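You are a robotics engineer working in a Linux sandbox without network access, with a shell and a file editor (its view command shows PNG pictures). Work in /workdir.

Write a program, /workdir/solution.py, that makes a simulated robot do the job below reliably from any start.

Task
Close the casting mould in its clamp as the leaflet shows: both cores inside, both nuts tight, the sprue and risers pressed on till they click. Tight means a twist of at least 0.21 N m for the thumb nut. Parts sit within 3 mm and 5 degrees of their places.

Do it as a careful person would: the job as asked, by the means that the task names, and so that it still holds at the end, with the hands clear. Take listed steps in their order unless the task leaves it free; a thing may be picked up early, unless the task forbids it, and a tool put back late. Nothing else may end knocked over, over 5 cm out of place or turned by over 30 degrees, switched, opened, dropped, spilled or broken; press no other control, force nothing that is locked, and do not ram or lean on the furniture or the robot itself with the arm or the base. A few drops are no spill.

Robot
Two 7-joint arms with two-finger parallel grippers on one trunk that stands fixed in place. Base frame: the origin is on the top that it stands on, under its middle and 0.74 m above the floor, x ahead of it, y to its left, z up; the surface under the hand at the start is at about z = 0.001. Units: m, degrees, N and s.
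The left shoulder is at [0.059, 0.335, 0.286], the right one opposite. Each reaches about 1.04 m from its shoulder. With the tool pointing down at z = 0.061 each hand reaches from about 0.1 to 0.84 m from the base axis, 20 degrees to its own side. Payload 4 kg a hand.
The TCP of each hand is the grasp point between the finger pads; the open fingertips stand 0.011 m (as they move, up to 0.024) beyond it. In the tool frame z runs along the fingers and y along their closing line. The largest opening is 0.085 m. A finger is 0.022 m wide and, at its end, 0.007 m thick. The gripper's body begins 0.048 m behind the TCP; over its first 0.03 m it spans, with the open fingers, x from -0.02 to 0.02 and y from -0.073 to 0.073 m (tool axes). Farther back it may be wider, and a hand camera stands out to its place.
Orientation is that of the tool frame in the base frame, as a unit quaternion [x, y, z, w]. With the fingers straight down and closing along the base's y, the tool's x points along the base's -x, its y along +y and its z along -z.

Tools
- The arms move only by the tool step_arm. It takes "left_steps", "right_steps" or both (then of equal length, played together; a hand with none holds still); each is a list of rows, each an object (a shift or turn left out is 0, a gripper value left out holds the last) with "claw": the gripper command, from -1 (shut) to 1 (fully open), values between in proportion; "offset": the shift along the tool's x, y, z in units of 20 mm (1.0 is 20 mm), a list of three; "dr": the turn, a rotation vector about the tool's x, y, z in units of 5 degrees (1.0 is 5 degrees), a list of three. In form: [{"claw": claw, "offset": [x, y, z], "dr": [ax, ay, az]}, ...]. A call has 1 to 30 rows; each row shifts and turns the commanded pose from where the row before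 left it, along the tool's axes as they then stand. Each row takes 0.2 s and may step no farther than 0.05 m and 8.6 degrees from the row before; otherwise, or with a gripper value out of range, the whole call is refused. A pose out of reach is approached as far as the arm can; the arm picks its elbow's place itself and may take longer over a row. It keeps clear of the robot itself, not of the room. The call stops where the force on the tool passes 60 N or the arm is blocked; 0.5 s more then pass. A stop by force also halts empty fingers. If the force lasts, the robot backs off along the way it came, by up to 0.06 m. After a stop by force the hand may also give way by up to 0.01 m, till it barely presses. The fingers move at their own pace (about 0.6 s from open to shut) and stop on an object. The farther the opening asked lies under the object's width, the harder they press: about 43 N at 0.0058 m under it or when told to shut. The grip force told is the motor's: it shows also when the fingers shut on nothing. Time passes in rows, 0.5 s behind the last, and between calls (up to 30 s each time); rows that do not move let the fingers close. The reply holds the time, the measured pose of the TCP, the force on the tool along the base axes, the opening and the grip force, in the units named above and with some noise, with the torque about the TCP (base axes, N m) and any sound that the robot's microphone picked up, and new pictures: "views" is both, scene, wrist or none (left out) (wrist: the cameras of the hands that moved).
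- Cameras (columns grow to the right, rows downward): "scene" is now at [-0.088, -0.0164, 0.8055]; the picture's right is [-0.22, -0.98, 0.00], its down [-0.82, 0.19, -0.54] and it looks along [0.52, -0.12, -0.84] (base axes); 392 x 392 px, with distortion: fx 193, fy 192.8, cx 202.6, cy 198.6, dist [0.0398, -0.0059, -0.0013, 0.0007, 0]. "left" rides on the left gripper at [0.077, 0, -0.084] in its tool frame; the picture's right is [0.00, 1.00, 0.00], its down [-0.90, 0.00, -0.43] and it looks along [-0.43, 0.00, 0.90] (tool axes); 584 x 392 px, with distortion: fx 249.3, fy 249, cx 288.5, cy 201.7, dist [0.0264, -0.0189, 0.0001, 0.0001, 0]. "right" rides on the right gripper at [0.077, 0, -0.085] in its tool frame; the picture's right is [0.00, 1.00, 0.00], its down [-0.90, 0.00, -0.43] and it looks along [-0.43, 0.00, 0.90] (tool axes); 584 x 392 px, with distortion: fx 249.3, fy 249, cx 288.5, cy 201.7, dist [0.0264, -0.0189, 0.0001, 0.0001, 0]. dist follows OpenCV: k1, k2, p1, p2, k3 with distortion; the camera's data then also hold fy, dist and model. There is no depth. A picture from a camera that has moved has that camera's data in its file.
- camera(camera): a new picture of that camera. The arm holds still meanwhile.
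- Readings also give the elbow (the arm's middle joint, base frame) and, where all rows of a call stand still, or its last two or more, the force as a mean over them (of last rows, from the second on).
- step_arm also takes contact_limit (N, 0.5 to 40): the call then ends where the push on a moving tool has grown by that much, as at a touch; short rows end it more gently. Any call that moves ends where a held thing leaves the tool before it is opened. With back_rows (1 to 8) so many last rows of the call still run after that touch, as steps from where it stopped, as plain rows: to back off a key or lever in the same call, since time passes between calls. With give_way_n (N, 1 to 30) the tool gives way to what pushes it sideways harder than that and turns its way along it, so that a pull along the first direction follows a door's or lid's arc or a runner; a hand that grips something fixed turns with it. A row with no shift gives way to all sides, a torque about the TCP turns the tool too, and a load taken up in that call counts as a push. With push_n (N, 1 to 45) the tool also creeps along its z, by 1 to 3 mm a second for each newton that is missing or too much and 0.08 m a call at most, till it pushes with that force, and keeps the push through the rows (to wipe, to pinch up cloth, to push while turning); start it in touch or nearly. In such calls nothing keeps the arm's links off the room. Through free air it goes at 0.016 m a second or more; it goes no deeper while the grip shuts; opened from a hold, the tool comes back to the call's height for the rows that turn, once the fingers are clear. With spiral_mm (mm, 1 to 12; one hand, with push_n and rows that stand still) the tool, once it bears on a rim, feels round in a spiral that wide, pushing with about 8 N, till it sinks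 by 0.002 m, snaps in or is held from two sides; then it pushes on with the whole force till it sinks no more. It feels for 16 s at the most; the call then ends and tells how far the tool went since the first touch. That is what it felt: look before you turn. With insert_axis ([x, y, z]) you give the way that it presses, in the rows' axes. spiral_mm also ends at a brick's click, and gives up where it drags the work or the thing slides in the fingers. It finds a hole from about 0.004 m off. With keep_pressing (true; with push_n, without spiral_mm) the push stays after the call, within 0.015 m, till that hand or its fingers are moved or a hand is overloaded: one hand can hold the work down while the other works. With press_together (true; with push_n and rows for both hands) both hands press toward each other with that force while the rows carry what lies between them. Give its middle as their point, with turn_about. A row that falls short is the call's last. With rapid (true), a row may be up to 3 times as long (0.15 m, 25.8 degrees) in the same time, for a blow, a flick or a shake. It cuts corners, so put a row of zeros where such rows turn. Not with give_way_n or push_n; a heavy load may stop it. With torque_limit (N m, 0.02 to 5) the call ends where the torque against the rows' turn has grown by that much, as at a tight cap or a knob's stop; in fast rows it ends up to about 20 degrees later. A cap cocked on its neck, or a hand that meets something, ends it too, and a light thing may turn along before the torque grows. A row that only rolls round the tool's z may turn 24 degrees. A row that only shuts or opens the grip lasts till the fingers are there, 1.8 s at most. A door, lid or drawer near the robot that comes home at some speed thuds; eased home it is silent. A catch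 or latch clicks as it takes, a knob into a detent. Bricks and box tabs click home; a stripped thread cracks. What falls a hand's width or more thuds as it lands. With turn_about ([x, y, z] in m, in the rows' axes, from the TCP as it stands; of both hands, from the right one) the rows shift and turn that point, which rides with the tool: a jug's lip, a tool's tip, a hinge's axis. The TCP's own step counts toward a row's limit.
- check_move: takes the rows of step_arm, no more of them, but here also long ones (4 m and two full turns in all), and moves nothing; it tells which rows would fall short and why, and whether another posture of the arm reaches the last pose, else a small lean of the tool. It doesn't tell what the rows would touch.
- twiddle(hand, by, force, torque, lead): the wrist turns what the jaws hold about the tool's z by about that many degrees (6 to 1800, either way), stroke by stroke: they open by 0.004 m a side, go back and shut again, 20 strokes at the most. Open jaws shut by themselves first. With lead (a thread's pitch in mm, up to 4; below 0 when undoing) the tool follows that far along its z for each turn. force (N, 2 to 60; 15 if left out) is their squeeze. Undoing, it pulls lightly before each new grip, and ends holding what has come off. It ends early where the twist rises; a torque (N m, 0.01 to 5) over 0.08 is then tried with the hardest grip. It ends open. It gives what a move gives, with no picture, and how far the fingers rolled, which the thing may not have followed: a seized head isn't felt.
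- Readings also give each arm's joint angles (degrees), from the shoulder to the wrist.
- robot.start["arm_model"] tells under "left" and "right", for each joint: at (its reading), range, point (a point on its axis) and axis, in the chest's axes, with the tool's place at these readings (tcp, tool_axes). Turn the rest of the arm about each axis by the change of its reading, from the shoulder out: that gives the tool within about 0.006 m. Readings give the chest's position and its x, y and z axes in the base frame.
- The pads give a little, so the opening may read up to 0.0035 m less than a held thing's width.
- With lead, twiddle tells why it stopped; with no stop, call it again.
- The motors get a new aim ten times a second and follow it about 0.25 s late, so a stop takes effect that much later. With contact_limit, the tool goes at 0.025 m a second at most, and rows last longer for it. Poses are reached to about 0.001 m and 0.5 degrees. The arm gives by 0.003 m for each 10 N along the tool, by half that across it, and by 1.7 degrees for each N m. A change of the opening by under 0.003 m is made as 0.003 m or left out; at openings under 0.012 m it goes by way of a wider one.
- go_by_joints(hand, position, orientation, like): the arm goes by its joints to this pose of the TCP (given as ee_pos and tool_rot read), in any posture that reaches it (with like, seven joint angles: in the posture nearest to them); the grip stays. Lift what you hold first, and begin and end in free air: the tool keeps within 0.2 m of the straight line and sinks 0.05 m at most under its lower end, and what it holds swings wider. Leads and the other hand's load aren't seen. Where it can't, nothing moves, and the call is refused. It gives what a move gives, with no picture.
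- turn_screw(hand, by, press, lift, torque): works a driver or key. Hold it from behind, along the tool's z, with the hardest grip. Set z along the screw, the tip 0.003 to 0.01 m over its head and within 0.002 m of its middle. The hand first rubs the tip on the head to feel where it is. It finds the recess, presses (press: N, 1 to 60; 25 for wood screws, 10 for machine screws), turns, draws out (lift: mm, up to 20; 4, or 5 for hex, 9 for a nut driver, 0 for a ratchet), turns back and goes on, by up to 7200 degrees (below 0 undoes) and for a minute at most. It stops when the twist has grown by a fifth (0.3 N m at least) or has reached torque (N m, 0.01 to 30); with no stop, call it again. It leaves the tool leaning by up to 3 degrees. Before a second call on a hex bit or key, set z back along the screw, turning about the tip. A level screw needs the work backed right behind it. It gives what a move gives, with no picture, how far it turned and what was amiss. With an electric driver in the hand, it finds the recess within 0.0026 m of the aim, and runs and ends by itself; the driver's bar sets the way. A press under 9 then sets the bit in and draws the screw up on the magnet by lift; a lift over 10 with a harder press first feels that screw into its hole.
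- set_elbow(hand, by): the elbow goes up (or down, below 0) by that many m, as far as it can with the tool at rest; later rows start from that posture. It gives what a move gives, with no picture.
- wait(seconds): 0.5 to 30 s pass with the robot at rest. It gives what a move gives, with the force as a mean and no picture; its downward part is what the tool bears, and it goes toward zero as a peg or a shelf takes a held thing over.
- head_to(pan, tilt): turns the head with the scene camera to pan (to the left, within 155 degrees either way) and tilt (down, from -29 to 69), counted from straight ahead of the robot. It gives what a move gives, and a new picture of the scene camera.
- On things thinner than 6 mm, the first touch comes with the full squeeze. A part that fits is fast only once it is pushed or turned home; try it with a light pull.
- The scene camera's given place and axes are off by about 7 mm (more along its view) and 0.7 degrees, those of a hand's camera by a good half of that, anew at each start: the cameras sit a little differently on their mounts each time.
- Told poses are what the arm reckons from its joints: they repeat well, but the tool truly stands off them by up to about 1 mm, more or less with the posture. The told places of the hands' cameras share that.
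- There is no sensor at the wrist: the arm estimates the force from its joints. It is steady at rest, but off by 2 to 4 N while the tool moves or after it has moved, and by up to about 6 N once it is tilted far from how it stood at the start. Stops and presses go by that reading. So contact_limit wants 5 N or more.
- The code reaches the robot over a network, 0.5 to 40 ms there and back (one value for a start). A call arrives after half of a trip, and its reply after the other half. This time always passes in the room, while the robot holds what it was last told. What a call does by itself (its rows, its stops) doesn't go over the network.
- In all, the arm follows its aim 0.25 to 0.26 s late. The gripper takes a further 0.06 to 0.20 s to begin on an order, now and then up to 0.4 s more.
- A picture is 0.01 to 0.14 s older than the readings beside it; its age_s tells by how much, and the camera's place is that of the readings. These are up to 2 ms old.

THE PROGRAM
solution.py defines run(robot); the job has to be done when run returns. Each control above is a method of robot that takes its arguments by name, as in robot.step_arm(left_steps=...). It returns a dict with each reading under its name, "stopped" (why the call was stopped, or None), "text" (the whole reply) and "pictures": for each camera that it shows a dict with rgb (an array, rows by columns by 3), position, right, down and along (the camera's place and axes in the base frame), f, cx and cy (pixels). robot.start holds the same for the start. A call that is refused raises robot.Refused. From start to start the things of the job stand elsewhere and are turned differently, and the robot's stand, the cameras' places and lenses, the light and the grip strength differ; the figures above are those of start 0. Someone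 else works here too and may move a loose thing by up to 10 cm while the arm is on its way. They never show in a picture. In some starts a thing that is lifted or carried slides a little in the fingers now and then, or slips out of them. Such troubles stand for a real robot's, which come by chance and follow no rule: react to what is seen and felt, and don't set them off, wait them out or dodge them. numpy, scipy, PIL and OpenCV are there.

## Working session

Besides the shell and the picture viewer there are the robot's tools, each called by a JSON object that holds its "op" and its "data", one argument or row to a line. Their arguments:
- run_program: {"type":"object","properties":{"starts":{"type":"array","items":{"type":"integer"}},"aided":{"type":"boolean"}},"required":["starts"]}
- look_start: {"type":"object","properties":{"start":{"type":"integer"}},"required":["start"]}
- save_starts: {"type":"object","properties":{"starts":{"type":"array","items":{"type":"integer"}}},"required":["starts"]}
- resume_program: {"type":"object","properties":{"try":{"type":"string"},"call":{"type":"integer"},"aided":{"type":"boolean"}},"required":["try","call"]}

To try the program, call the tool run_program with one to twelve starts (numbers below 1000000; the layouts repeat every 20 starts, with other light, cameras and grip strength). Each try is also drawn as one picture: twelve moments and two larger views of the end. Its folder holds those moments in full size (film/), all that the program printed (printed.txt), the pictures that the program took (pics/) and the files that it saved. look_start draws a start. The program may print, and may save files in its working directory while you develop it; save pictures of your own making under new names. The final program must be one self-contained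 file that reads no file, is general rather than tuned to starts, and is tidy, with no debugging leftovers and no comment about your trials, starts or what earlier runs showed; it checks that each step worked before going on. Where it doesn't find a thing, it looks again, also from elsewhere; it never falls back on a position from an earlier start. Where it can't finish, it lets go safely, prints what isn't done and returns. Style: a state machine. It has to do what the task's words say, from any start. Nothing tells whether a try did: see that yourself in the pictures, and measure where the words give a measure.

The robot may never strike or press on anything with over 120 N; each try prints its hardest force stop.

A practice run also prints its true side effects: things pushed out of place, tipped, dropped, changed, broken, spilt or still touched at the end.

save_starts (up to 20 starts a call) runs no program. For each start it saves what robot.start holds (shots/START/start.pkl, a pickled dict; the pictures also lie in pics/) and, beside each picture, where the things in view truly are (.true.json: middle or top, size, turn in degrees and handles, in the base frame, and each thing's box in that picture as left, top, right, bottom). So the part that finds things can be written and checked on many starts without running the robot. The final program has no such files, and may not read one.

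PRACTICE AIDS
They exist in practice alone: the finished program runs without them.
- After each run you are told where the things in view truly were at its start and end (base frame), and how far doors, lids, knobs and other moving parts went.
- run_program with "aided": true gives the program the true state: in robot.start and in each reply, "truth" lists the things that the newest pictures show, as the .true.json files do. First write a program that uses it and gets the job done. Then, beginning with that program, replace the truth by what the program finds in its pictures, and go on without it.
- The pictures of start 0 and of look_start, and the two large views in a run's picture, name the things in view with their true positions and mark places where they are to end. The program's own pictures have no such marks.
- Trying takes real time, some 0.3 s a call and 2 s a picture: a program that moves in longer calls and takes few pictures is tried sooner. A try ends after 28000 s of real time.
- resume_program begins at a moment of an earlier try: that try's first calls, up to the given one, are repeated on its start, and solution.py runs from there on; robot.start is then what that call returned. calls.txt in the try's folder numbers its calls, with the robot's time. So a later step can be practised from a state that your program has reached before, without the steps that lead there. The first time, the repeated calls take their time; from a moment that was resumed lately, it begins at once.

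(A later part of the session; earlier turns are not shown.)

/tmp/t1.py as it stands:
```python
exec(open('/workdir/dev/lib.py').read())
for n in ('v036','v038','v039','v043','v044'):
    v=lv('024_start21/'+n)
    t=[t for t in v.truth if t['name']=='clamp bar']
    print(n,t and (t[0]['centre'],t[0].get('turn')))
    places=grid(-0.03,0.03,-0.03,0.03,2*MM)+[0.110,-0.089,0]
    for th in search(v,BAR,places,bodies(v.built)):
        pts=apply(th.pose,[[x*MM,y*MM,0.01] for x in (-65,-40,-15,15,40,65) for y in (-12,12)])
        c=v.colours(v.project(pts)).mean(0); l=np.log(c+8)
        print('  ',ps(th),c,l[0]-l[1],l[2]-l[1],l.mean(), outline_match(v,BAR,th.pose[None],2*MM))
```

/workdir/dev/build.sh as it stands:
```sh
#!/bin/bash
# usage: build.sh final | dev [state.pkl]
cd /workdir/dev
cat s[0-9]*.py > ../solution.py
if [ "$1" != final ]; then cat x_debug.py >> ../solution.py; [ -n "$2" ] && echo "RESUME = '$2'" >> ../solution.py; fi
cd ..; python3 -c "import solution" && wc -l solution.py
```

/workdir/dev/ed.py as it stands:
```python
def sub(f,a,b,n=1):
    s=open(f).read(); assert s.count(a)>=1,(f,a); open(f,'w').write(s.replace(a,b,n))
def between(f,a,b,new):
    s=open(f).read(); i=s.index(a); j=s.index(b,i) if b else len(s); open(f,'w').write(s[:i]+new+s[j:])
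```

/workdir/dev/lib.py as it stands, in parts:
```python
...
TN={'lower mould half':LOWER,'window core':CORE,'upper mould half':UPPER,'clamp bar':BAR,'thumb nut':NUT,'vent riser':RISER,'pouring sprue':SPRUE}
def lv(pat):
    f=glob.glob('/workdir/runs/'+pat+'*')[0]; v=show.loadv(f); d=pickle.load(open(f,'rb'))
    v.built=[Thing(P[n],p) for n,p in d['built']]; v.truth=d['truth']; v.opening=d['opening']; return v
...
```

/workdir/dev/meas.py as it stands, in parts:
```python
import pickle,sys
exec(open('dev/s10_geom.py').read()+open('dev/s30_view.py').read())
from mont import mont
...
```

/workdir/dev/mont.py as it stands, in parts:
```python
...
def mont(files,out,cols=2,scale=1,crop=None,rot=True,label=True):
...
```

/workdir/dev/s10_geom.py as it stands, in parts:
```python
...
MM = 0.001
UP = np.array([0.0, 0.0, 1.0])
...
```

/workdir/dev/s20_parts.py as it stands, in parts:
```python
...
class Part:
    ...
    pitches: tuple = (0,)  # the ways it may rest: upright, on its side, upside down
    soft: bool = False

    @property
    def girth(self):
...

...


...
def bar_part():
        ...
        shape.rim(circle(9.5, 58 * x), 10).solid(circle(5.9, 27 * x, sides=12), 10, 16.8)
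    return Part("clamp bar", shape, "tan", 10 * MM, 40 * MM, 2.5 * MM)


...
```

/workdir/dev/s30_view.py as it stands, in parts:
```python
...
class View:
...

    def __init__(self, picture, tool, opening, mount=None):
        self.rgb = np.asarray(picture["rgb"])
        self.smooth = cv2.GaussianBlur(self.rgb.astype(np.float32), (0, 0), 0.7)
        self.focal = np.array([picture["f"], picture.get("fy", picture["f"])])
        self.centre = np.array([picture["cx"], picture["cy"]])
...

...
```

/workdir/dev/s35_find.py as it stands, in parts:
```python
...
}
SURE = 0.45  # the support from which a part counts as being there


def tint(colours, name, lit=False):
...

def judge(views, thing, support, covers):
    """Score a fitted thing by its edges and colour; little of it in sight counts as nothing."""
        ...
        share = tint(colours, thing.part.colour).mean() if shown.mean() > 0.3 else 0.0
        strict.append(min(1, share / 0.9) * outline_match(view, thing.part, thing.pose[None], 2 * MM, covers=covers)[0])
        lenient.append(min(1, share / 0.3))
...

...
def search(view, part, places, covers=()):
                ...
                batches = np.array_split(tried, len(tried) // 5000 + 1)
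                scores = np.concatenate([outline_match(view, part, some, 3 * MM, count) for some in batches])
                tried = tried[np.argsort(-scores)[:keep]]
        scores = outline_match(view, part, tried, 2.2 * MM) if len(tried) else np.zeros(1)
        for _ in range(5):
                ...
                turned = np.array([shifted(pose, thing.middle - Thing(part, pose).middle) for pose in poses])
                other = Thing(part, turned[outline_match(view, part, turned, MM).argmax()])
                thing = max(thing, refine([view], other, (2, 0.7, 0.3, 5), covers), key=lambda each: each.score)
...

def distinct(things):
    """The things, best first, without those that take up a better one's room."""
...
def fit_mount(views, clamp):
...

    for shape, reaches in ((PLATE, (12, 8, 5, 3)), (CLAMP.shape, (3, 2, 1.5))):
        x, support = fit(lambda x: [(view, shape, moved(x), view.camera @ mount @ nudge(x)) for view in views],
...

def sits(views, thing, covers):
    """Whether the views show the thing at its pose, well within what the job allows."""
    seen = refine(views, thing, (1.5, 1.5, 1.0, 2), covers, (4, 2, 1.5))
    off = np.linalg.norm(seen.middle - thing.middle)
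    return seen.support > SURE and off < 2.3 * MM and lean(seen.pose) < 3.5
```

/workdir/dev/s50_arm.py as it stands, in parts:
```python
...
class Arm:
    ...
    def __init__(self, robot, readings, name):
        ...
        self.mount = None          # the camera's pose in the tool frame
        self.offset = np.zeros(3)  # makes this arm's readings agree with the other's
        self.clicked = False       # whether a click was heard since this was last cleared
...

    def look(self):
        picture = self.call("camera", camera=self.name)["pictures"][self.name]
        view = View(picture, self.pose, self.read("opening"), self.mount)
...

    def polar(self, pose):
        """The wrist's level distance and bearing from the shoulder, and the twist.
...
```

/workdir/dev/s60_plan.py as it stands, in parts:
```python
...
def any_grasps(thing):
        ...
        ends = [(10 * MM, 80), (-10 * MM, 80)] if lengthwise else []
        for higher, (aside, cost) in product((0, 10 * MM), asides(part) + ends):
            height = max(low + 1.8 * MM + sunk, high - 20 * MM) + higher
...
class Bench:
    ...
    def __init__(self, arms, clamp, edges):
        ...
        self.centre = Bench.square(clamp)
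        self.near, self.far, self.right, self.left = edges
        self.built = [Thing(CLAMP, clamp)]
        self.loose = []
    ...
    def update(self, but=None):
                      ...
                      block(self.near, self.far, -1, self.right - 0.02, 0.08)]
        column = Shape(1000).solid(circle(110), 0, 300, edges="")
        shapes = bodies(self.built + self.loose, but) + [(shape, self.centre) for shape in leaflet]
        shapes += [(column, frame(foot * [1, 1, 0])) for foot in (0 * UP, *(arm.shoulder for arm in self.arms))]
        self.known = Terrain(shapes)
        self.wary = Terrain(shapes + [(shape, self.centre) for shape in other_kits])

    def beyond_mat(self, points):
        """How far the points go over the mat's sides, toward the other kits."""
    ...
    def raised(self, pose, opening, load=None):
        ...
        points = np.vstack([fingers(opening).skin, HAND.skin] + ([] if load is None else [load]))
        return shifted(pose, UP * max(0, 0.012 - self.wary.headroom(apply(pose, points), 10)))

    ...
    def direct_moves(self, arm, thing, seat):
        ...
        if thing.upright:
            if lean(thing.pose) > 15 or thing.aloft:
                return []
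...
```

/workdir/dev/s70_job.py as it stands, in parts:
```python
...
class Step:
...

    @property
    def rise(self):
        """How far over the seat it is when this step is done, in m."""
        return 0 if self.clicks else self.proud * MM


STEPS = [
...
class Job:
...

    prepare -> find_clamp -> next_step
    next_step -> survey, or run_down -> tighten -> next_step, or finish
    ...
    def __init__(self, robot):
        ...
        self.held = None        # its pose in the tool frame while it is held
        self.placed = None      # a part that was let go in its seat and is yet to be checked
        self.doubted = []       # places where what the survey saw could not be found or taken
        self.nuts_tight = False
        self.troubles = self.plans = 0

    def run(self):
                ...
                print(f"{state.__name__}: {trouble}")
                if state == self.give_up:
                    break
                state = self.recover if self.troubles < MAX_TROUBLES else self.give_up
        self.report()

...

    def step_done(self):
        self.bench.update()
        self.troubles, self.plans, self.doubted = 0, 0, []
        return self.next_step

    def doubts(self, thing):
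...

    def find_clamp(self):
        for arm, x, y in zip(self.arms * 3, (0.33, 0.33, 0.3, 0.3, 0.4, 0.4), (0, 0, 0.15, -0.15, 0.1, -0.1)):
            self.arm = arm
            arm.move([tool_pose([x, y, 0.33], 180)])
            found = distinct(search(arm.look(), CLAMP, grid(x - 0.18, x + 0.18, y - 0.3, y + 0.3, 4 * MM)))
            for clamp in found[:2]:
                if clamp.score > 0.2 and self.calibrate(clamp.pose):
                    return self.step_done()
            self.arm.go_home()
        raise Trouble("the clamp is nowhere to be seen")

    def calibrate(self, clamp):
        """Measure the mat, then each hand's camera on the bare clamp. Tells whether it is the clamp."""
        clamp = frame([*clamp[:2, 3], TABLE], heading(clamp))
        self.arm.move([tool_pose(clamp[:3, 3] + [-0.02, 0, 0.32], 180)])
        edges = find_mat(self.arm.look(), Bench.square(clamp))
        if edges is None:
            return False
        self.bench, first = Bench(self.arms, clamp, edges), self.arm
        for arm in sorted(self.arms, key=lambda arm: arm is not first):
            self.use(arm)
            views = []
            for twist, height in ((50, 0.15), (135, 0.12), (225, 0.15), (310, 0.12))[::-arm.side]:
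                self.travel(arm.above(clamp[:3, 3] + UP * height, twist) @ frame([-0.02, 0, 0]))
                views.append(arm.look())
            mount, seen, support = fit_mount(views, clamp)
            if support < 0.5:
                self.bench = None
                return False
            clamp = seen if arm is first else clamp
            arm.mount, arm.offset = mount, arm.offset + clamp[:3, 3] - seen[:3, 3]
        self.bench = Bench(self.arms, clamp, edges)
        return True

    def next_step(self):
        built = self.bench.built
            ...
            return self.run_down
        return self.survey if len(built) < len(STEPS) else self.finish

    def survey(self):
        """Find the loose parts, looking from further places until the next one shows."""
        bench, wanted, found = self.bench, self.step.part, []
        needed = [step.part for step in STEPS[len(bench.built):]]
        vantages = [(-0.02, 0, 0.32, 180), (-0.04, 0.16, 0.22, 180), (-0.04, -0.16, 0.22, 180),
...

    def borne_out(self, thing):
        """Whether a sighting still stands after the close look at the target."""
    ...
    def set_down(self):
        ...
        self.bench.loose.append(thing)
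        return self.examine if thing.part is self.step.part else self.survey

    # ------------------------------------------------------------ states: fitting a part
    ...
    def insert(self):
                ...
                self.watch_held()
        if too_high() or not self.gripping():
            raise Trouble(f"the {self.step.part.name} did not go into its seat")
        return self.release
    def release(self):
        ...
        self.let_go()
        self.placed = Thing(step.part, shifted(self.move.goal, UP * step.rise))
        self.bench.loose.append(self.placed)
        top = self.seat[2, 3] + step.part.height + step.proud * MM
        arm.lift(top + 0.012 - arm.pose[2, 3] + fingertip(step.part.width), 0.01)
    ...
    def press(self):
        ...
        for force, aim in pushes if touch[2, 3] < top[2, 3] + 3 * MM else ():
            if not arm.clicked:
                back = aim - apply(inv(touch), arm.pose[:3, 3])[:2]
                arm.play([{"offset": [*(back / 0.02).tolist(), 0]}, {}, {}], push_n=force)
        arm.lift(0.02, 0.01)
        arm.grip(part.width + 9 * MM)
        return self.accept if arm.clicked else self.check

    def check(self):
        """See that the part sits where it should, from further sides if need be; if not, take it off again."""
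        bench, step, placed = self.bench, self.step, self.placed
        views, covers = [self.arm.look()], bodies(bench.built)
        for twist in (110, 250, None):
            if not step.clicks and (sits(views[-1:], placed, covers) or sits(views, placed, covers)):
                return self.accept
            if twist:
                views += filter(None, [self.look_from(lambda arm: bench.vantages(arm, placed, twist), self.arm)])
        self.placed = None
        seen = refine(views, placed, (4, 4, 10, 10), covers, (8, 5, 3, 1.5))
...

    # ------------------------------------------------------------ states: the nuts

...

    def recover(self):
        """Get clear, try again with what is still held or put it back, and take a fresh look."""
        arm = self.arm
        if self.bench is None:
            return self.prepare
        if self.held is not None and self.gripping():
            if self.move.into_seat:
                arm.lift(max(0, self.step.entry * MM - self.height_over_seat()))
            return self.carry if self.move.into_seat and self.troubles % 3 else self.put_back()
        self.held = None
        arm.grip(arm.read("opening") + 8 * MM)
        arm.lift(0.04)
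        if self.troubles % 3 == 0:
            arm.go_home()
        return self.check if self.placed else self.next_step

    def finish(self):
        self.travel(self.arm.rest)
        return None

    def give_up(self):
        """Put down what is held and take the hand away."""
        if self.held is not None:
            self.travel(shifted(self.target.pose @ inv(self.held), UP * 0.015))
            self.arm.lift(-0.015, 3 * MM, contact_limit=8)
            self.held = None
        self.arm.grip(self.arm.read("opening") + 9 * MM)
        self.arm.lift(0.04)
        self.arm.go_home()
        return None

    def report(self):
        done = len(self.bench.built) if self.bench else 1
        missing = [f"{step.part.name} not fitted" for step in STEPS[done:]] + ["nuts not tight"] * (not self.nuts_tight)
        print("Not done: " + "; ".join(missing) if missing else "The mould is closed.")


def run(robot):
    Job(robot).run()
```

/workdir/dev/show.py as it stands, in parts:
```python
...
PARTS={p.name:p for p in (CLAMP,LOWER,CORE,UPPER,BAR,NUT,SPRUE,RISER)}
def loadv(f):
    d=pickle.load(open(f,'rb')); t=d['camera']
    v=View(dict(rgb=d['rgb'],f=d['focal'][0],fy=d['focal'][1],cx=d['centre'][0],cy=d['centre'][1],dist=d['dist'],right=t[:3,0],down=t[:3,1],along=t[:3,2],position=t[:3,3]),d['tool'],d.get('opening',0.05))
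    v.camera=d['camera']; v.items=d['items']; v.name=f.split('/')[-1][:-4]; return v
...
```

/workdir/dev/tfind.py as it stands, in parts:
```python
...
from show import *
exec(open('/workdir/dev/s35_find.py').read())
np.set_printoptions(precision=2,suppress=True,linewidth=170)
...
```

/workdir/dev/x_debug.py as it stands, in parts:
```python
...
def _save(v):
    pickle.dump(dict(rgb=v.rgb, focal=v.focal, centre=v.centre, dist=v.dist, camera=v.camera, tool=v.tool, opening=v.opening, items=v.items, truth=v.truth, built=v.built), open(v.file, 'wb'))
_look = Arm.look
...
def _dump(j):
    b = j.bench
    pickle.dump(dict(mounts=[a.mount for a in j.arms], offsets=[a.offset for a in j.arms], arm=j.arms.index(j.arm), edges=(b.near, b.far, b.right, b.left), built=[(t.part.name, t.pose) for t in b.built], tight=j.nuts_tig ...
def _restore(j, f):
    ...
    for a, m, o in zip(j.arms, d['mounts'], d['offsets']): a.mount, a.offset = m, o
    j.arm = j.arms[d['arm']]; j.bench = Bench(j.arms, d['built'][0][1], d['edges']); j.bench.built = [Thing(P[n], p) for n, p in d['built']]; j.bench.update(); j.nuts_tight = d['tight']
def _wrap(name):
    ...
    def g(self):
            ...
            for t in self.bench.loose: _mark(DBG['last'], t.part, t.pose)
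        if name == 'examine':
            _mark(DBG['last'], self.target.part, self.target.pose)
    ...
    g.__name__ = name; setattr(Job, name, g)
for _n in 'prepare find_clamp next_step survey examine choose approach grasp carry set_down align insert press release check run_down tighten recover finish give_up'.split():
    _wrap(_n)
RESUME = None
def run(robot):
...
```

View /workdir/a.png

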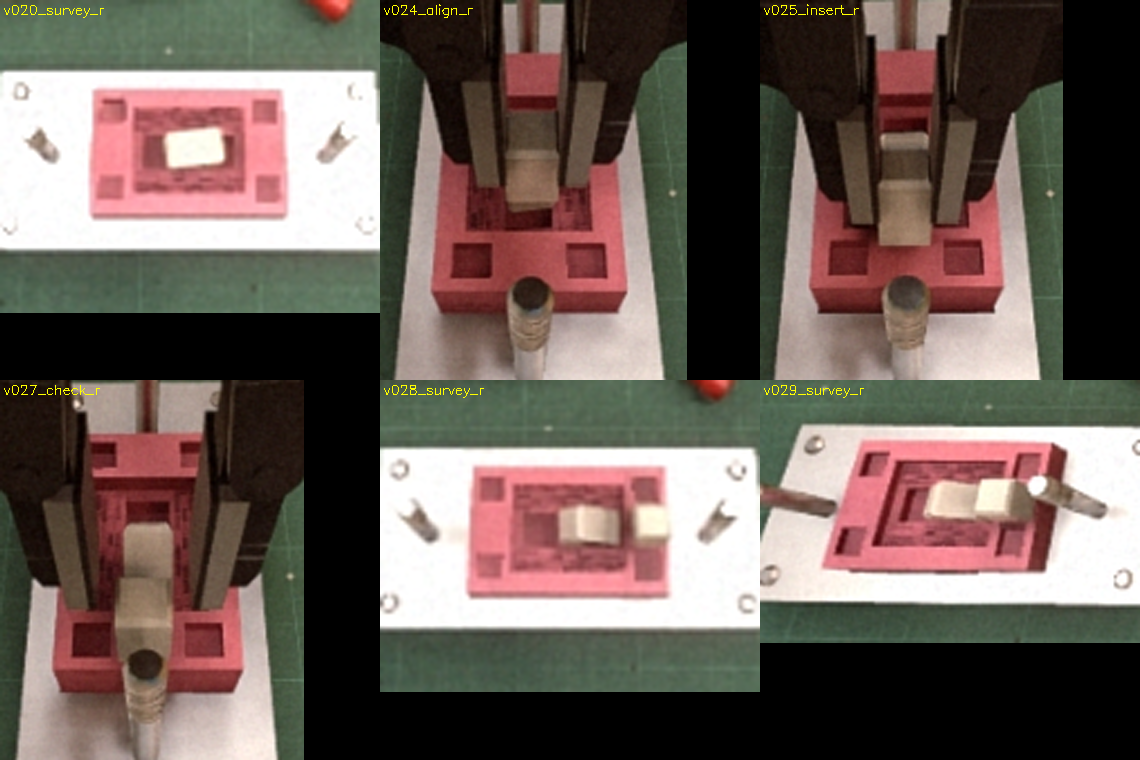

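```bash
cd /workdir; mkdir -p bak/c5; cp dev/s[0-9]*.py dev/x_debug.py bak/c5/; cat > /tmp/e1.py <<'E'
import sys; sys.path.insert(0,'/workdir/dev')
from ed import *
import os; os.chdir('/workdir/dev')
sub('s20_parts.py','''    soft: bool = False
''','''    soft: bool = False
    holes: tuple = ()    # where it shows dark spots, in mm
''')
sub('s20_parts.py','''"tan", 10 * MM, 40 * MM, 2.5 * MM)''','''"tan", 10 * MM, 40 * MM, 2.5 * MM, holes=((58, 0, 10), (-58, 0, 10), (0, 0, 18)))''')
sub('s30_view.py','''    def __init__(self, picture, tool, opening, mount=None):
        self.rgb = np.asarray(picture["rgb"])
        self.smooth = cv2.GaussianBlur(self.rgb.astype(np.float32), (0, 0), 0.7)
''','''    def __init__(self, picture, tool, opening, mount=None, gains=(1, 1, 1)):
        self.rgb = np.asarray(picture["rgb"])
        balanced = np.minimum(self.rgb * np.array(gains), 255 * min(gains))
        self.smooth = cv2.GaussianBlur(balanced.astype(np.float32), (0, 0), 0.7)
''')
sub('s35_find.py','''SURE = 0.45  # the support from which a part counts as being there

''','''MAT_COLOUR = np.array([78.0, 99.0, 79.0])
SURE = 0.45  # the support from which a part counts as being there


def white_balance(view, place):
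    """Gains for red, green and blue that give the mat round the place its proper colour."""
    points = grid(-0.1, 0.1, -0.15, 0.15, 8 * MM) + [*place[:2], 0]
    logs = np.log(MAT_COLOUR / view.colours(view.project(points[view.shows(points)])).clip(1))
    casts = logs - logs.mean(1, keepdims=True)
    alike = (np.linalg.norm(casts[:, None] - casts, axis=2) < 0.05) & (np.linalg.norm(casts, axis=1) < 0.3)
    return np.exp(np.median(logs[alike[alike.sum(1).argmax()]], axis=0)) if alike.any() else np.ones(3)

''')
sub('s35_find.py','''def judge(views''','''def likeness(view, part, poses, reach, count=None, covers=None):
    """The outline match together with the part's holes, which show even on a ground of its own colour."""
    outline = outline_match(view, part, poses, reach, count, covers)
    if not part.holes:
        return outline
    spots = (np.array(part.holes)[:, None] + np.c_[np.vstack([[0, 0], circle(22, sides=4)]), np.zeros(5)]) * MM
    points = np.einsum("nij,hkj->nhki", poses[:, :3, :3], spots) + poses[:, None, None, :3, 3]
    light = np.log(view.colours(view.project(points)).sum(-1) + 24)
    return (outline + ((light[..., 1:].min(-1) - light[..., 0]) / 0.3).clip(0, 1).mean(1)) / 2


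def judge(views''')
sub('s35_find.py','''min(1, share / 0.9) * outline_match(view, thing.part''','''min(1, share / 0.9) * likeness(view, thing.part''')
sub('s35_find.py','''np.concatenate([outline_match(view, part, some, 3 * MM, count)''','''np.concatenate([likeness(view, part, some, 3 * MM, count)''')
sub('s35_find.py','''scores = outline_match(view, part, tried, 2.2 * MM)''','''scores = likeness(view, part, tried, 2.2 * MM)''')
sub('s35_find.py','''turned[outline_match(view, part, turned, MM)''','''turned[likeness(view, part, turned, MM)''')
sub('s35_find.py','''((PLATE, (12, 8, 5, 3))''','''((PLATE, (32, 24, 18, 12, 8, 5, 3))''')
sub('s50_arm.py','''        self.offset = np.zeros(3)''','''        self.gains = np.ones(3)    # its white balance
        self.offset = np.zeros(3)''')
between('s50_arm.py','''    def look(self):''','''    def polar''','''    def look(self, mat=None):
        """Take a picture; given a place on the mat, set the white balance by it."""
        shot = self.call("camera", camera=self.name)["pictures"][self.name], self.pose, self.read("opening")
        if mat is not None:
            self.gains = white_balance(View(*shot, self.mount), mat)
        view = View(*shot, self.mount, self.gains)
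        self.mount = view.mount
        return view

''')
# tools
sub('x_debug.py','''def look(self):
    v = _look(self);''','''def look(self, *a):
    v = _look(self, *a); v.gains = self.gains;''')
sub('x_debug.py','''dict(rgb=v.rgb,''','''dict(gains=v.gains, rgb=v.rgb,''')
sub('x_debug.py','''dict(mounts=[''','''dict(gains=[a.gains for a in j.arms], mounts=[''')
sub('x_debug.py','''    j.arm = j.arms[d['arm']];''','''    for a, g in zip(j.arms, d.get('gains', ())): a.gains = g
    j.arm = j.arms[d['arm']];''')
sub('show.py','''def loadv(f):''','''def loadv(f,gains=None):''')
sub('show.py','''d.get('opening',0.05))''','''d.get('opening',0.05),None,d.get('gains',(1,1,1)) if gains is None else gains)''')
sub('lib.py','''v=show.loadv(f); d=pickle.load(open(f,'rb'))''','''d=pickle.load(open(f,'rb')); v=show.loadv(f,None if 'gains' in d else oldgains(f.rsplit('/',1)[0],f[-5]))''')
sub('lib.py','''def lv(pat):''','''@lru_cache(None)
def oldgains(d,arm):
    fs=sorted(glob.glob(d+'/v*_find_clamp_%s.pkl'%arm))
    if not fs: return np.ones(3)
    v=show.loadv(fs[0]); b=pickle.load(open(fs[0],'rb'))['built']
    return white_balance(v,b[0][1][:3,3] if b else [.33,0])
def lv(pat):''')
E
python3 /tmp/e1.py; python3 /tmp/t1.py; cat > /tmp/t6.py <<'E'
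exec(open('/workdir/dev/lib.py').read())
for d in sorted(glob.glob('/workdir/runs/024_*')+glob.glob('/workdir/runs/019_*')): print(d[-11:],oldgains(d,'l'),oldgains(d,'r'))
E
python3 /tmp/t6.py
```

```text
v036 ([0.111, -0.091, 0.011], None)
   clamp 0.63/0.84 [109.99 -88.76   6.82] y91 l0.1 [199.63 149.37  90.78] 0.27715588 -0.4656458 4.9957547 [0.47]
   clamp 0.08/0.35 [ 137.55 -112.03    7.04] y122 l0.0 [143.62 120.98  87.47] 0.16170311 -0.30087233 4.813274 [0.2]
   clamp 0.05/0.26 [137.15 -65.39   7.09] y60 l0.0 [120.13 111.69  77.08] 0.06811905 -0.3413129 4.69388 [0.15]
   clamp 0.11/0.37 [ 80.24 -67.64   7.16] y119 l0.0 [160.43 118.44  72.29] 0.28678036 -0.45410204 4.7839646 [0.2]
   clamp 0.11/0.36 [ 102.25 -121.36    7.16] y84 l0.0 [192.25 143.09  88.13] 0.28165722 -0.45223618 4.9610486 [0.3]
v038 ([0.111, -0.091, 0.011], None)
   clamp 0.59/0.78 [111.22 -89.51   6.77] y91 l0.0 [224.29 170.86 107.81] 0.2614088 -0.43466854 5.1288276 [0.47]
   clamp 0.11/0.32 [ 82.05 -65.61   7.05] y118 l0.0 [174.51 131.24  83.26] 0.27057123 -0.42244434 4.8855834 [0.22]
v039 ([0.111, -0.091, 0.011], None)
   clamp 0.73/0.87 [111.61 -90.54   5.53] y92 l0.1 [163.98 120.49  77.38] 0.29150152 -0.40881968 4.81677 [0.64]
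   clamp 0.06/0.14 [ 86.63 -63.85   6.97] y114 l0.0 [138.22  98.67  58.71] 0.3153224 -0.46934843 4.6184163 [0.3]
   clamp 0.04/0.14 [ 133.7  -119.54    7.29] y116 l0.0 [116.93  94.81  68.44] 0.1948123 -0.29638195 4.5990543 [0.19]
   clamp 0.04/0.11 [  89.64 -114.43    6.98] y68 l0.0 [101.09  72.75  43.76] 0.30081367 -0.44472075 4.3433843 [0.27]
v043 ([0.111, -0.091, 0.011], None)
v044 ([0.111, -0.091, 0.011], None)
   clamp 0.74/0.87 [112.04 -91.05   5.91] y92 l0.2 [137.71 100.6   63.15] 0.2939849 -0.42287016 4.6446643 [0.67]
   clamp 0.05/0.12 [ 86.48 -65.25   7.04] y114 l0.0 [115.43  81.5   47.12] 0.32139683 -0.48485804 4.439794 [0.3]
   clamp 0.03/0.12 [ 134.47 -119.16    7.05] y116 l0.0 [99.68 80.9  57.38] 0.19163227 -0.30740738 4.4489646 [0.18]
   clamp 0.06/0.17 [  88.6  -118.52    7.09] y67 l0.0 [86.38 61.52 34.98] 0.30572987 -0.48084497 4.1831913 [0.3]
   clamp 0.01/0.10 [131.17 -61.64   7.05] y72 l0.0 [92.44 81.45 53.92] 0.11594868 -0.3678608 4.4096565 [0.15]
019_start10 [0.97 0.95 0.95] [1.03 1.02 1.02]
019_start11 [0.98 0.98 0.96] [1.   0.95 0.92]
019_start18 [1.04 1.03 1.  ] [1.06 1.01 0.95]
/019_start2 [0.92 0.91 0.86] [0.87 0.84 0.77]
/019_start4 [0.94 0.95 0.93] [1.12 1.06 1.02]
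/019_start5 [0.88 0.89 0.89] [0.87 0.91 0.92]
/019_start6 [1.01 1.03 1.04] [1.23 1.19 1.18]
/019_start7 [1.13 1.04 0.98] [1.27 1.26 1.28]
/019_start8 [1.   0.99 0.94] [0.95 0.96 0.92]
/019_start9 [0.89 0.86 0.8 ] [1.01 0.97 0.9 ]
024_start12 [0.95 0.93 0.91] [1.02 1.03 1.05]
024_start13 [0.99 0.99 0.98] [1. 1. 1.]
024_start14 [0.89 0.89 0.88] [1.03 1.02 1.03]
024_start15 [1.03 0.98 0.93] [1.01 0.96 0.95]
024_start17 [0.84 0.83 0.82] [0.93 0.94 0.95]
024_start19 [1.02 1.   0.97] [1.03 1.   0.99]
024_start20 [1.16 1.15 1.12] [1.03 1.11 1.16]
024_start21 [1.02 0.82 0.73] [0.97 0.95 0.97]
024_start22 [1.22 1.2  1.15] [1.07 1.07 1.04]
024_start23 [1.01 1.03 1.02] [1.1  1.11 1.15]
024_start28 [0.99 0.96 0.95] [0.99 0.99 0.99]
024_start36 [1.04 1.03 1.03] [1.05 1.03 1.02]
```

```bash
cd /workdir; cat > /tmp/t7.py <<'E'
import glob,re,collections,numpy as np
R=collections.defaultdict(list)
for f in glob.glob('runs/019_*/log.txt')+glob.glob('runs/024_*/log.txt'):
    L=open(f).read().split('\n')
    for i,l in enumerate(L):
        if re.match(r'\s*[\d.]+ check ',l):
            m=re.search(r'fit1 (\S+) +([\d.]+)/([\d.]+) .* l([\d.]+) moved \[(.*?)\]',L[i+1])
            if m: R[m[1]].append((float(m[3]),float(m[2]),float(m[4]),np.linalg.norm([float(x) for x in m[5].split()]),f.split('/')[1], 'fit' in L[i+2]))
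for k,v in R.items():
    v.sort(); print(k,len(v),'support/score',[(x[0],x[1],x[4][-7:]) for x in v[:5]],'max lean',max(x[2] for x in v),'max off',sorted(round(x[3],1) for x in v)[-3:],'more views',sum(x[5] for x in v))
E
python3 /tmp/t7.py; grep -h "spiral" runs/019_*/log.txt runs/024_*/log.txt -H | grep -v start12 | cut -c1-330 | head; grep -c "push_n': 10}" runs/019_*/log.txt runs/024_*/log.txt | tr '\n' ' '
```

```text
lower 20 support/score [(0.98, 0.98, 'start36'), (1.0, 0.94, '_start8'), (1.0, 0.99, 'start18'), (1.0, 0.99, 'start11'), (1.0, 0.99, '_start2')] max lean 0.4 max off [np.float64(1.1), np.float64(1.1), np.float64(1.2)] more views 0
core 40 support/score [(0.7, 0.59, 'start12'), (0.85, 0.69, 'start19'), (0.89, 0.69, 'start10'), (0.9, 0.73, 'start11'), (0.9, 0.73, '_start9')] max lean 0.4 max off [np.float64(1.6), np.float64(1.6), np.float64(1.9)] more views 0
upper 19 support/score [(0.76, 0.76, '_start9'), (0.81, 0.81, 'start10'), (0.83, 0.82, 'start11'), (0.84, 0.84, 'start19'), (0.87, 0.86, '_start8')] max lean 1.4 max off [np.float64(2.0), np.float64(2.3), np.float64(2.3)] more views 1
clamp 18 support/score [(0.81, 0.7, 'start28'), (0.84, 0.7, '_start8'), (0.84, 0.72, '_start5'), (0.86, 0.62, 'start20'), (0.86, 0.74, 'start14')] max lean 0.6 max off [np.float64(1.3), np.float64(1.5), np.float64(1.6)] more views 0
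thumb 36 support/score [(0.89, 0.74, '_start7'), (0.89, 0.8, '_start6'), (0.9, 0.76, 'start23'), (0.9, 0.81, 'start28'), (0.91, 0.77, 'start10')] max lean 0.5 max off [np.float64(1.1), np.float64(1.1), np.float64(1.3)] more views 0
runs/024_start13/log.txt: 110.7       {'push_n': 10, 'spiral_mm': 3} [209.3 281.2 44.8] y-100.1 l179.8 F [3.9, -2.7, 8.3] T [-0.2, 0.49, 0.01] op 0.0481 40.3  the right tool went since the first touch: [-0.0065, 0.0006, 0.0001]
runs/024_start13/log.txt: 141.1       {'push_n': 10, 'spiral_mm': 3} [218.1 278.7 45.1] y-102.1 l179.5 F [-1.2, 1.0, 7.0] T [-0.3, 0.35, 0.02] op 0.0481 40.3  the right tool went since the first touch: [0.0013, -0.0017, 0.0001]
runs/024_start13/log.txt: 193.7       {'push_n': 10, 'spiral_mm': 3} [217.5 278.5 46.1] y-100.3 l175.2 F [-1.4, 5.7, 5.7] T [-0.11, 0.25, -0.13] op 0.0481 40.9  the right tool went since the first touch: [0.0016, -0.0012, -0.0001]
runs/024_start13/log.txt: 221.2       {'push_n': 10, 'spiral_mm': 3} [214.3 276.3 46.0] y-101.3 l175.8 F [2.6, 1.3, 6.1] T [-0.45, 0.15, -0.04] op 0.0481 41.1  the right tool went since the first touch: [-0.0021, -0.0037, 0.0]
runs/024_start13/log.txt: 251.5       {'push_n': 10, 'spiral_mm': 3} [212.7 281.0 46.1] y-100.1 l176.1 F [3.4, -2.2, 7.8] T [-0.21, 0.3, 0.06] op 0.0481 41.0  the right tool went since the first touch: [-0.004, 0.0003, 0.0]
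runs/024_start13/log.txt: 299.5       {'push_n': 10, 'spiral_mm': 3} [218.0 279.4 45.4] y-101.0 l179.6 F [1.6, -1.3, 8.5] T [-0.12, 0.6, -0.1] op 0.0481 40.3  the right tool went since the first touch: [0.0016, -0.0021, 0.0]
runs/024_start13/log.txt: 325.9       {'push_n': 10, 'spiral_mm': 3} [217.8 279.8 45.8] y-100.8 l179.0 F [-1.1, 4.7, 3.9] T [-0.12, 0.29, -0.15] op 0.0481 40.7  the right tool went since the first touch: [0.0016, -0.0013, 0.0003]
runs/024_start13/log.txt: 356.2       {'push_n': 10, 'spiral_mm': 3} [220.4 281.6 46.2] y-102.7 l178.7 F [-0.5, 3.3, 4.6] T [0.07, 0.14, -0.13] op 0.0481 40.4  the right tool went since the first touch: [0.0038, 0.0001, 0.0007]
runs/024_start13/log.txt: 404.9       {'push_n': 10, 'spiral_mm': 3} [219.1 282.6 45.7] y-100.9 l179.5 F [-1.5, 2.0, 3.7] T [-0.05, 0.13, -0.16] op 0.0481 40.8  the right tool went since the first touch: [0.0035, 0.0014, 0.0007]
runs/024_start13/log.txt: 435.3       {'push_n': 10, 'spiral_mm': 3} [217.9 279.3 45.2] y-102.2 l178.9 F [-1.6, 4.4, 5.9] T [-0.4, 0.11, -0.12] op 0.0481 40.7  the right tool went since the first touch: [0.0021, -0.0011, -0.0001]
runs/019_start10/log.txt:5 runs/019_start11/log.txt:4 runs/019_start18/log.txt:4 runs/019_start2/log.txt:4 runs/019_start4/log.txt:4 runs/019_start5/log.txt:4 runs/019_start6/log.txt:4 runs/019_start7/log.txt:5 runs/019_start8/log.txt:4 runs/019_start9/log.txt:3 runs/024_start12/log.txt:13 runs/024_start13/log.txt:11 runs/024_start14/log.txt:5 runs/024_start15/log.txt:0 runs/024_start17/log.txt:4 runs/024_start19/log.txt:5 runs/024_start20/log.txt:3 runs/024_start21/log.txt:2 runs/024_start22/log.txt:4 runs/024_start23/log.txt:5 runs/024_start28/log.txt:5 runs/024_start36/log.txt:4 
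```

```bash
cd /workdir; cat > /tmp/e2.py <<'E'
import sys; sys.path.insert(0,'/workdir/dev')
from ed import *
import os; os.chdir('/workdir/dev')
sub('s35_find.py','''def distinct(things):''','''def carve(views, part, corner, size, covers):
    """Which cells of a block have the part's colour in all views that show them, two at least."""
    points = corner + np.moveaxis(np.indices(size), 0, -1) * CELL
    coloured = np.array([tint(view.colours(view.project(points)), part.colour) > 0.5 for view in views])
    filled = coloured.sum(0) >= 2
    shown = np.array([view.shows(points[filled], covers) for view in views])
    filled[filled] = (coloured[:, filled] | ~shown).all(0) & (shown.sum(0) >= 2)
    return filled


def search_anyhow(views, part, place, covers):
    """The likeliest sighting of the part near the place, however it is tilted or propped up; None if none."""
    corner, size = np.r_[place[:2] - 0.12, TABLE - CELL], np.array([80, 80, 42])
    filled = carve(views, part, corner, size, covers)
    if not filled.any():
        return None
    body = 0.8 * (part.shape.skin[::len(part.shape.skin) // 30 + 1] - UP * part.height / 2)
    chance, count, most_lean = np.random.default_rng(0), 120000, max(part.pitches) + 45
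    middles = corner + chance.choice(np.argwhere(filled), count) * CELL
    angles = np.c_[chance.uniform(0, 360, count), chance.uniform(0, min(most_lean, 180), count), chance.uniform(0, 360, count)]
    turns = Rotation.from_euler("ZYZ", angles, degrees=True)
    for spread in (1, 1, 0.7, 0.7, 0.5, 0.5, 0.35, 0.25, 0.15):
        poses = np.tile(np.eye(4), (len(middles), 1, 1))
        poses[:, :3, :3] = turns.as_matrix()
        poses[:, :3, 3] = middles - poses[:, :3, 2] * part.height / 2
        cells = np.round((body @ poses[:, :3, :3].transpose(0, 2, 1) + middles[:, None] - corner) / CELL)
        fill = filled[tuple(np.moveaxis(cells.astype(int).clip(0, size - 1), -1, 0))].mean(1)
        fill *= poses[:, 2, 2] > np.cos(np.radians(min(most_lean, 180)))
        hopeful = np.argsort(-fill)[:30000]
        looks = np.concatenate([np.mean([likeness(view, part, poses[some], (1 + 2 * spread) * MM, 60) for view in views], 0)
                                for some in np.array_split(hopeful, 10)])
        ranked = hopeful[np.argsort(-0.3 * fill[hopeful] - looks * np.minimum(3 * fill[hopeful], 1))]
        parents = np.repeat(ranked[:100], 40)
        noise = chance.normal(0, spread, (len(parents), 6)) * (np.arange(len(parents)) % 40 > 0)[:, None]
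        middles = middles[parents] + noise[:, :3] * 3 * MM
        turns = Rotation.from_rotvec(noise[:, 3:] * 4 * MM / np.abs(body).max()) * turns[parents]
    thing = refine(views, Thing(part, poses[ranked[0]]), (2, 2, 6, 6), covers, (4, 3, 2, 1.5))
    return replace(thing, pose=squared_up(part, thing.pose))


def squared_up(part, pose):
    """Of the poses that look alike, the one whose y is most nearly level, as in the part's ways to rest."""
    if part.period < 90:
        return frame(pose[:3, 3], heading(pose, 2), lean(pose))
    return min((pose @ turn for turn in part.symmetries), key=lambda each: each[2, 0])


def distinct(things):''')
sub('s35_find.py','''SURE = 0.45 ''','''CELL = 3 * MM
SURE = 0.45 ''')
between('s35_find.py','def sits(',None,'''def sits(views, thing, covers):
    """Whether the views show the thing at its pose, well within what the job allows."""
    seen = refine(views, thing, (1.5, 1.5, 1.0, 2), covers, (4, 2, 1.5))
    off = np.linalg.norm(seen.middle - thing.middle)
    return seen.support > (0.75 if len(views) == 1 else 0.6) and off < 2.3 * MM and lean(seen.pose) < 3.5
''')

# planning
sub('s60_plan.py','product((0, 10 * MM), asides','product((0, 5 * MM, 10 * MM), asides')
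between('s60_plan.py','''        column = Shape(1000)''','''    def beyond_mat''','''        column = Shape(1000).solid(circle(110), 0, 300, edges="")
        here = bodies(self.built + self.loose, but) + [(shape, self.centre) for shape in leaflet]
        beside = [(shape, self.centre) for shape in other_kits]
        robot = [(column, frame(foot * [1, 1, 0])) for foot in (0 * UP, *(arm.shoulder for arm in self.arms))]
        self.known, self.wary, self.passed_over = Terrain(here + robot), Terrain(here + beside + robot), Terrain(here + beside)

''')
sub('s60_plan.py','0.012 - self.wary.headroom','0.012 - self.passed_over.headroom')

J='s70_job.py'
between(J,'''    prepare -> find_clamp -> next_step''','''    def __init__''','''    prepare -> find_clamp -> calibrate -> next_step
    next_step -> survey, or run_down -> tighten -> next_step, or finish
    survey -> examine -> choose -> approach -> grasp -> carry
    carry -> set_down -> examine      (a part that first has to be moved or stood up)
    carry -> align -> insert -> release -> check or press -> accept -> next_step
    Any trouble leads to recover -> inspect, and too much of it at one step to give_up -> retire.
    """

''')
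sub(J,'''        self.placed = None      # a part that was let go in its seat and is yet to be checked
''','''        self.mishap = None      # where the last trouble was, until that place has been inspected
''')
sub(J,'''        self.nuts_tight = False
''','''        self.calibrated = self.nuts_tight = False
''')
sub(J,'''                if state == self.give_up:
                    break
                state = self.recover if self.troubles < MAX_TROUBLES else self.give_up
''','''                if state in (self.give_up, self.retire):
                    state = self.retire if state == self.give_up else None
                else:
                    state = self.recover if self.troubles < MAX_TROUBLES else self.give_up
''')
sub(J,'''    def step_done(self):
        self.bench.update()
        self.troubles, self.plans, self.doubted = 0, 0, []
''','''    def step_done(self):
        self.bench.update()
        self.troubles, self.plans, self.doubted = 0, 0, []
        self.target = self.mishap = None
''')
between(J,'''    def find_clamp(self):''','''    def next_step''','''    def find_clamp(self):
        """Look for the clamp and the mat round it; after each failure from another place."""
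        x, y = [(0.33, 0), (0.33, 0), (0.3, 0.15), (0.3, -0.15), (0.4, 0.1), (0.4, -0.1)][self.troubles % 6]
        arm = self.arm = self.arms[self.troubles % 2]
        arm.move([tool_pose([x, y, 0.33], 180)])
        found = distinct(search(arm.look(mat=(x, y)), CLAMP, grid(x - 0.18, x + 0.18, y - 0.3, y + 0.3, 4 * MM)))
        if not found or found[0].score < 0.35 - 0.02 * self.troubles:
            raise Trouble("the clamp is not to be seen")
        clamp = frame([*found[0].pose[:2, 3], TABLE], heading(found[0].pose))
        arm.move([tool_pose(clamp[:3, 3] + [-0.02, 0, 0.32], 180)])
        edges = find_mat(arm.look(mat=clamp[:2, 3]), Bench.square(clamp))
        if edges is None:
            raise Trouble("the mat is not to be seen")
        self.bench = Bench(self.arms, clamp, edges)
        return self.calibrate

    def calibrate(self):
        """Measure each hand's camera on the bare clamp, and the clamp with it."""
        clamp, first = self.bench.built[0].pose, self.arm
        for arm in sorted(self.arms, key=lambda arm: arm is not first):
            self.use(arm)
            views = []
            for twist, height in ((50, 0.15), (135, 0.12), (225, 0.15), (310, 0.12))[::-arm.side]:
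                self.travel(arm.above(clamp[:3, 3] + UP * height, twist) @ frame([-0.02, 0, 0]))
                views.append(arm.look(mat=None if views or arm is first else clamp[:2, 3]))
            mount, seen, support = fit_mount(views, clamp)
            if support < 0.6:
                raise Trouble(f"the {arm.name} camera's pictures of the clamp do not agree")
            clamp = seen if arm is first else clamp
            arm.mount, arm.offset = mount, arm.offset + clamp[:3, 3] - seen[:3, 3]
        self.bench, self.calibrated = Bench(self.arms, clamp, self.bench.edges), True
        return self.step_done()

''')
sub('s60_plan.py','''        self.near, self.far, self.right, self.left = edges
''','''        self.near, self.far, self.right, self.left = self.edges = edges
''')
sub(J,'''        return self.survey if len(built) < len(STEPS) else self.finish
''','''        if len(built) == len(STEPS):
            return self.finish
        return self.survey if self.mishap is None else self.inspect
''')
sub(J,'''        bench, wanted, found = self.bench, self.step.part, []
''','''        bench, wanted, found, self.target = self.bench, self.step.part, [], None
''')
sub(J,'''    def borne_out(self''','''    def inspect(self):
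        """Look all round the place of a mishap: the part may be in its seat, on the mould or propped up."""
        bench, step, place = self.bench, self.step, self.mishap
        part = self.target.part if self.target else step.part
        bench.loose = [thing for thing in bench.loose if thing is not self.target and thing.score > 0.5]
        self.mishap, self.views, covers = None, [], bodies(bench.built + bench.loose)
        for twist in (70, 180, 290):
            view = self.look_from(lambda arm: [arm.above([*place[:2], 0.15], twist + turn) @ frame([-0.03, 0, 0])
                                               for turn in (0, 30, -30)], self.arm)
            self.views += [view] if view else []
        if len(self.views) < 2:
            return self.survey
        if not step.clicks and sits(self.views, Thing(step.part, shifted(self.seat, UP * step.rise)), covers):
            return self.accept
        thing = search_anyhow(self.views, part, place, covers)
        if thing is None or thing.score < 0.25 or thing.support < 0.6:
            return self.survey
        self.target = thing
        bench.loose.append(thing)
        return self.choose if thing.aloft or thing.askew else self.examine

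    def borne_out(self''')
sub('s35_find.py','''    @property
    def aloft(self):''','''    @property
    def askew(self):
        return min(abs(lean(self.pose) - pitch) for pitch in self.part.pitches) > 4

    @property
    def aloft(self):''')
sub('s60_plan.py','if lean(thing.pose) > 15 or thing.aloft:','if lean(thing.pose) > 15 or thing.aloft:')
sub(J,'''        return self.examine if thing.part is self.step.part else self.survey
''','''        return self.examine if thing.part is self.step.part and self.mishap is None else self.next_step
''')
sub(J,'''        if too_high() or not self.gripping():
''','''        aside = np.linalg.norm((arm.pose @ self.held - self.seat)[:2, 3])
        if too_high() or aside > 3.5 * MM or not self.gripping():
''')
sub(J,'''        self.placed = Thing(step.part, shifted(self.move.goal, UP * step.rise))
        self.bench.loose.append(self.placed)
''','''        self.target = Thing(step.part, shifted(self.move.goal, UP * step.rise))
''')
sub(J,'''        arm.grip(part.width + 9 * MM)
        return self.accept if arm.clicked else self.check
''','''        if not arm.clicked:
            raise Trouble(f"the {part.name} did not click")
        return self.accept
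''')
between(J,'''    def check(self):''','''    # ------------------------------------------------------------ states: the nuts''','''    def check(self):
        if not sits([self.arm.look()], self.target, bodies(self.bench.built)):
            raise Trouble(f"the {self.step.part.name} is not seen to be in its seat")
        return self.accept

    def accept(self):
        self.bench.built.append(Thing(self.step.part, shifted(self.seat, UP * self.step.rise)))
        return self.step_done()

''')
between(J,'''    def recover(self):''','''    def report''','''    def recover(self):
        """Try again with what is still held or put it back; else get clear for a fresh look."""
        arm = self.arm
        if not self.calibrated:
            return self.prepare
        if self.held is None:
            self.mishap = (self.target or self.bench.built[0]).middle
        else:
            self.mishap = apply(arm.pose @ self.held, UP * self.target.part.height / 2)
            if self.gripping():
                if self.move.into_seat:
                    arm.lift(max(0, self.step.entry * MM - self.height_over_seat()))
                return self.carry if self.move.into_seat and self.troubles % 3 else self.put_back()
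        self.held = None
        self.get_clear()
        if self.troubles % 3 == 0:
            arm.go_home()
        return self.next_step

    def get_clear(self):
        self.arm.grip(self.arm.read("opening") + 8 * MM)
        self.arm.lift(max(0.04, 0.15 - self.arm.pose[2, 3]))

    def finish(self):
        self.travel(self.arm.rest)
        return None

    def give_up(self):
        """Bring what is held back to where it was taken."""
        if self.held is not None:
            self.travel(shifted(self.target.pose @ inv(self.held), UP * 0.015))
        return self.retire

    def retire(self):
        """Put down what is held and take the hand away."""
        if self.held is not None:
            foot = Thing(self.target.part, self.arm.pose @ self.held).corners[:, 2].min()
            self.arm.lift(TABLE - foot, 4 * MM, contact_limit=7)
        self.get_clear()
        self.arm.go_home()
        return None

''')
sub('x_debug.py',"'prepare find_clamp next_step survey examine","'prepare find_clamp calibrate inspect retire next_step survey examine")
sub('x_debug.py','''def look(self, *a):
    v = _look(self, *a);''','''def look(self, *a, **k):
    v = _look(self, *a, **k);''')
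sub('x_debug.py',"j.nuts_tight = d['tight']","j.nuts_tight = d['tight']; j.calibrated = True")
sub('x_debug.py',"        if name == 'examine':","""        if name == 'inspect': _log('    ->', r.__name__, 'cpu %.1f' % (time.process_time() - t0))
        if name == 'examine':""")
sub('x_debug.py',"RESUME = None","""INJECT = None
_align = Job.align
def align(self):
    key = len(self.bench.built); arm = self.arm
    if INJECT and key in INJECT and key not in DBG.setdefault('dropped', set()):
        DBG['dropped'].add(key); rng = np.random.default_rng(int(arm.readings['t'] * 1000) + key)
        far = rng.choice([0.002, 0.008, 0.02]); off = np.r_[rng.normal(0, far, 2), rng.uniform(0, 0.015)]
        self.travel(self.bench.raised(shifted(arm.pose, off), arm.read('opening'), apply(self.held, self.target.part.shape.skin)))
        print('INJECT', self.step.part.name, np.round(off * 1e3)); arm.grip(self.move.width + 6 * MM)
    return _align(self)
Job.align = align
RESUME = None""")
E
python3 /tmp/e2.py && dev/build.sh dev && cat > /tmp/t8.py <<'E'
exec(open('/workdir/dev/lib.py').read())
vs=[lv('024_start12/'+n) for n in ('v028','v029','v030')]
print([v.name for v in vs],[(np.array(t['centre'])*1e3,t.get('tilt')) for t in vs[0].truth if t['name']=='window core'])
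cov=bodies(vs[0].built[:2]); found=[]
for i in range(2):
    t0=time.time(); t=search_anyhow(vs,CORE,np.array([.338,0,0]),cov); print(ps(t),time.time()-t0); cov+=bodies([t]); found.append(t)
mont([show.overlay(v,[(CORE.name,t.pose) for t in found],380,40) for v in vs],'/workdir/a.png',3,rot=False)
E
python3 /tmp/t8.py
```

```text
1885 solution.py
['v028_survey_r', 'v029_survey_r', 'v030_examine_r'] [(array([338.,   4.,  36.]), 49), (array([339.,  27.,  48.]), 0)]
core 0.18/0.50 [313.81  69.49  24.29] y144 l98.5 2.39723801612854
core 0.00/0.00 [337.37   3.7   44.32] y92 l41.7 2.7153267860412598
```

View /workdir/a.png

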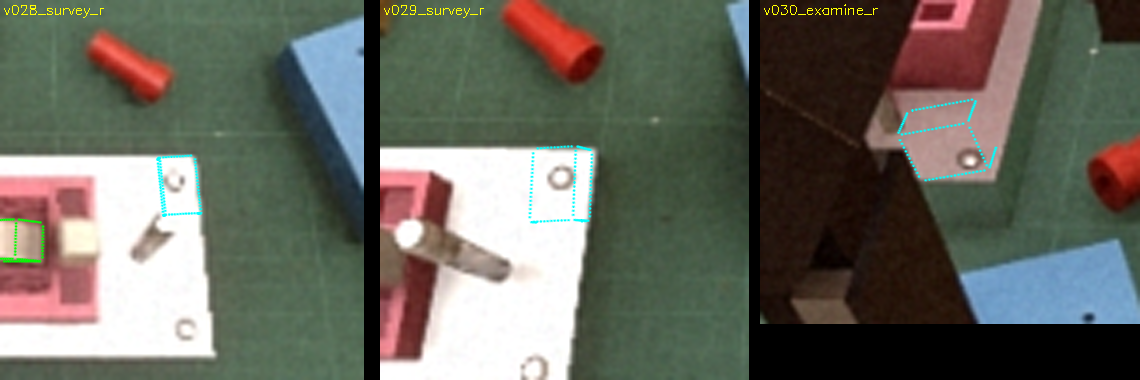

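```bash
cd /workdir; dev/build.sh dev; echo "INJECT = set(range(1, 11))" >> solution.py
```

```text
1885 solution.py
```

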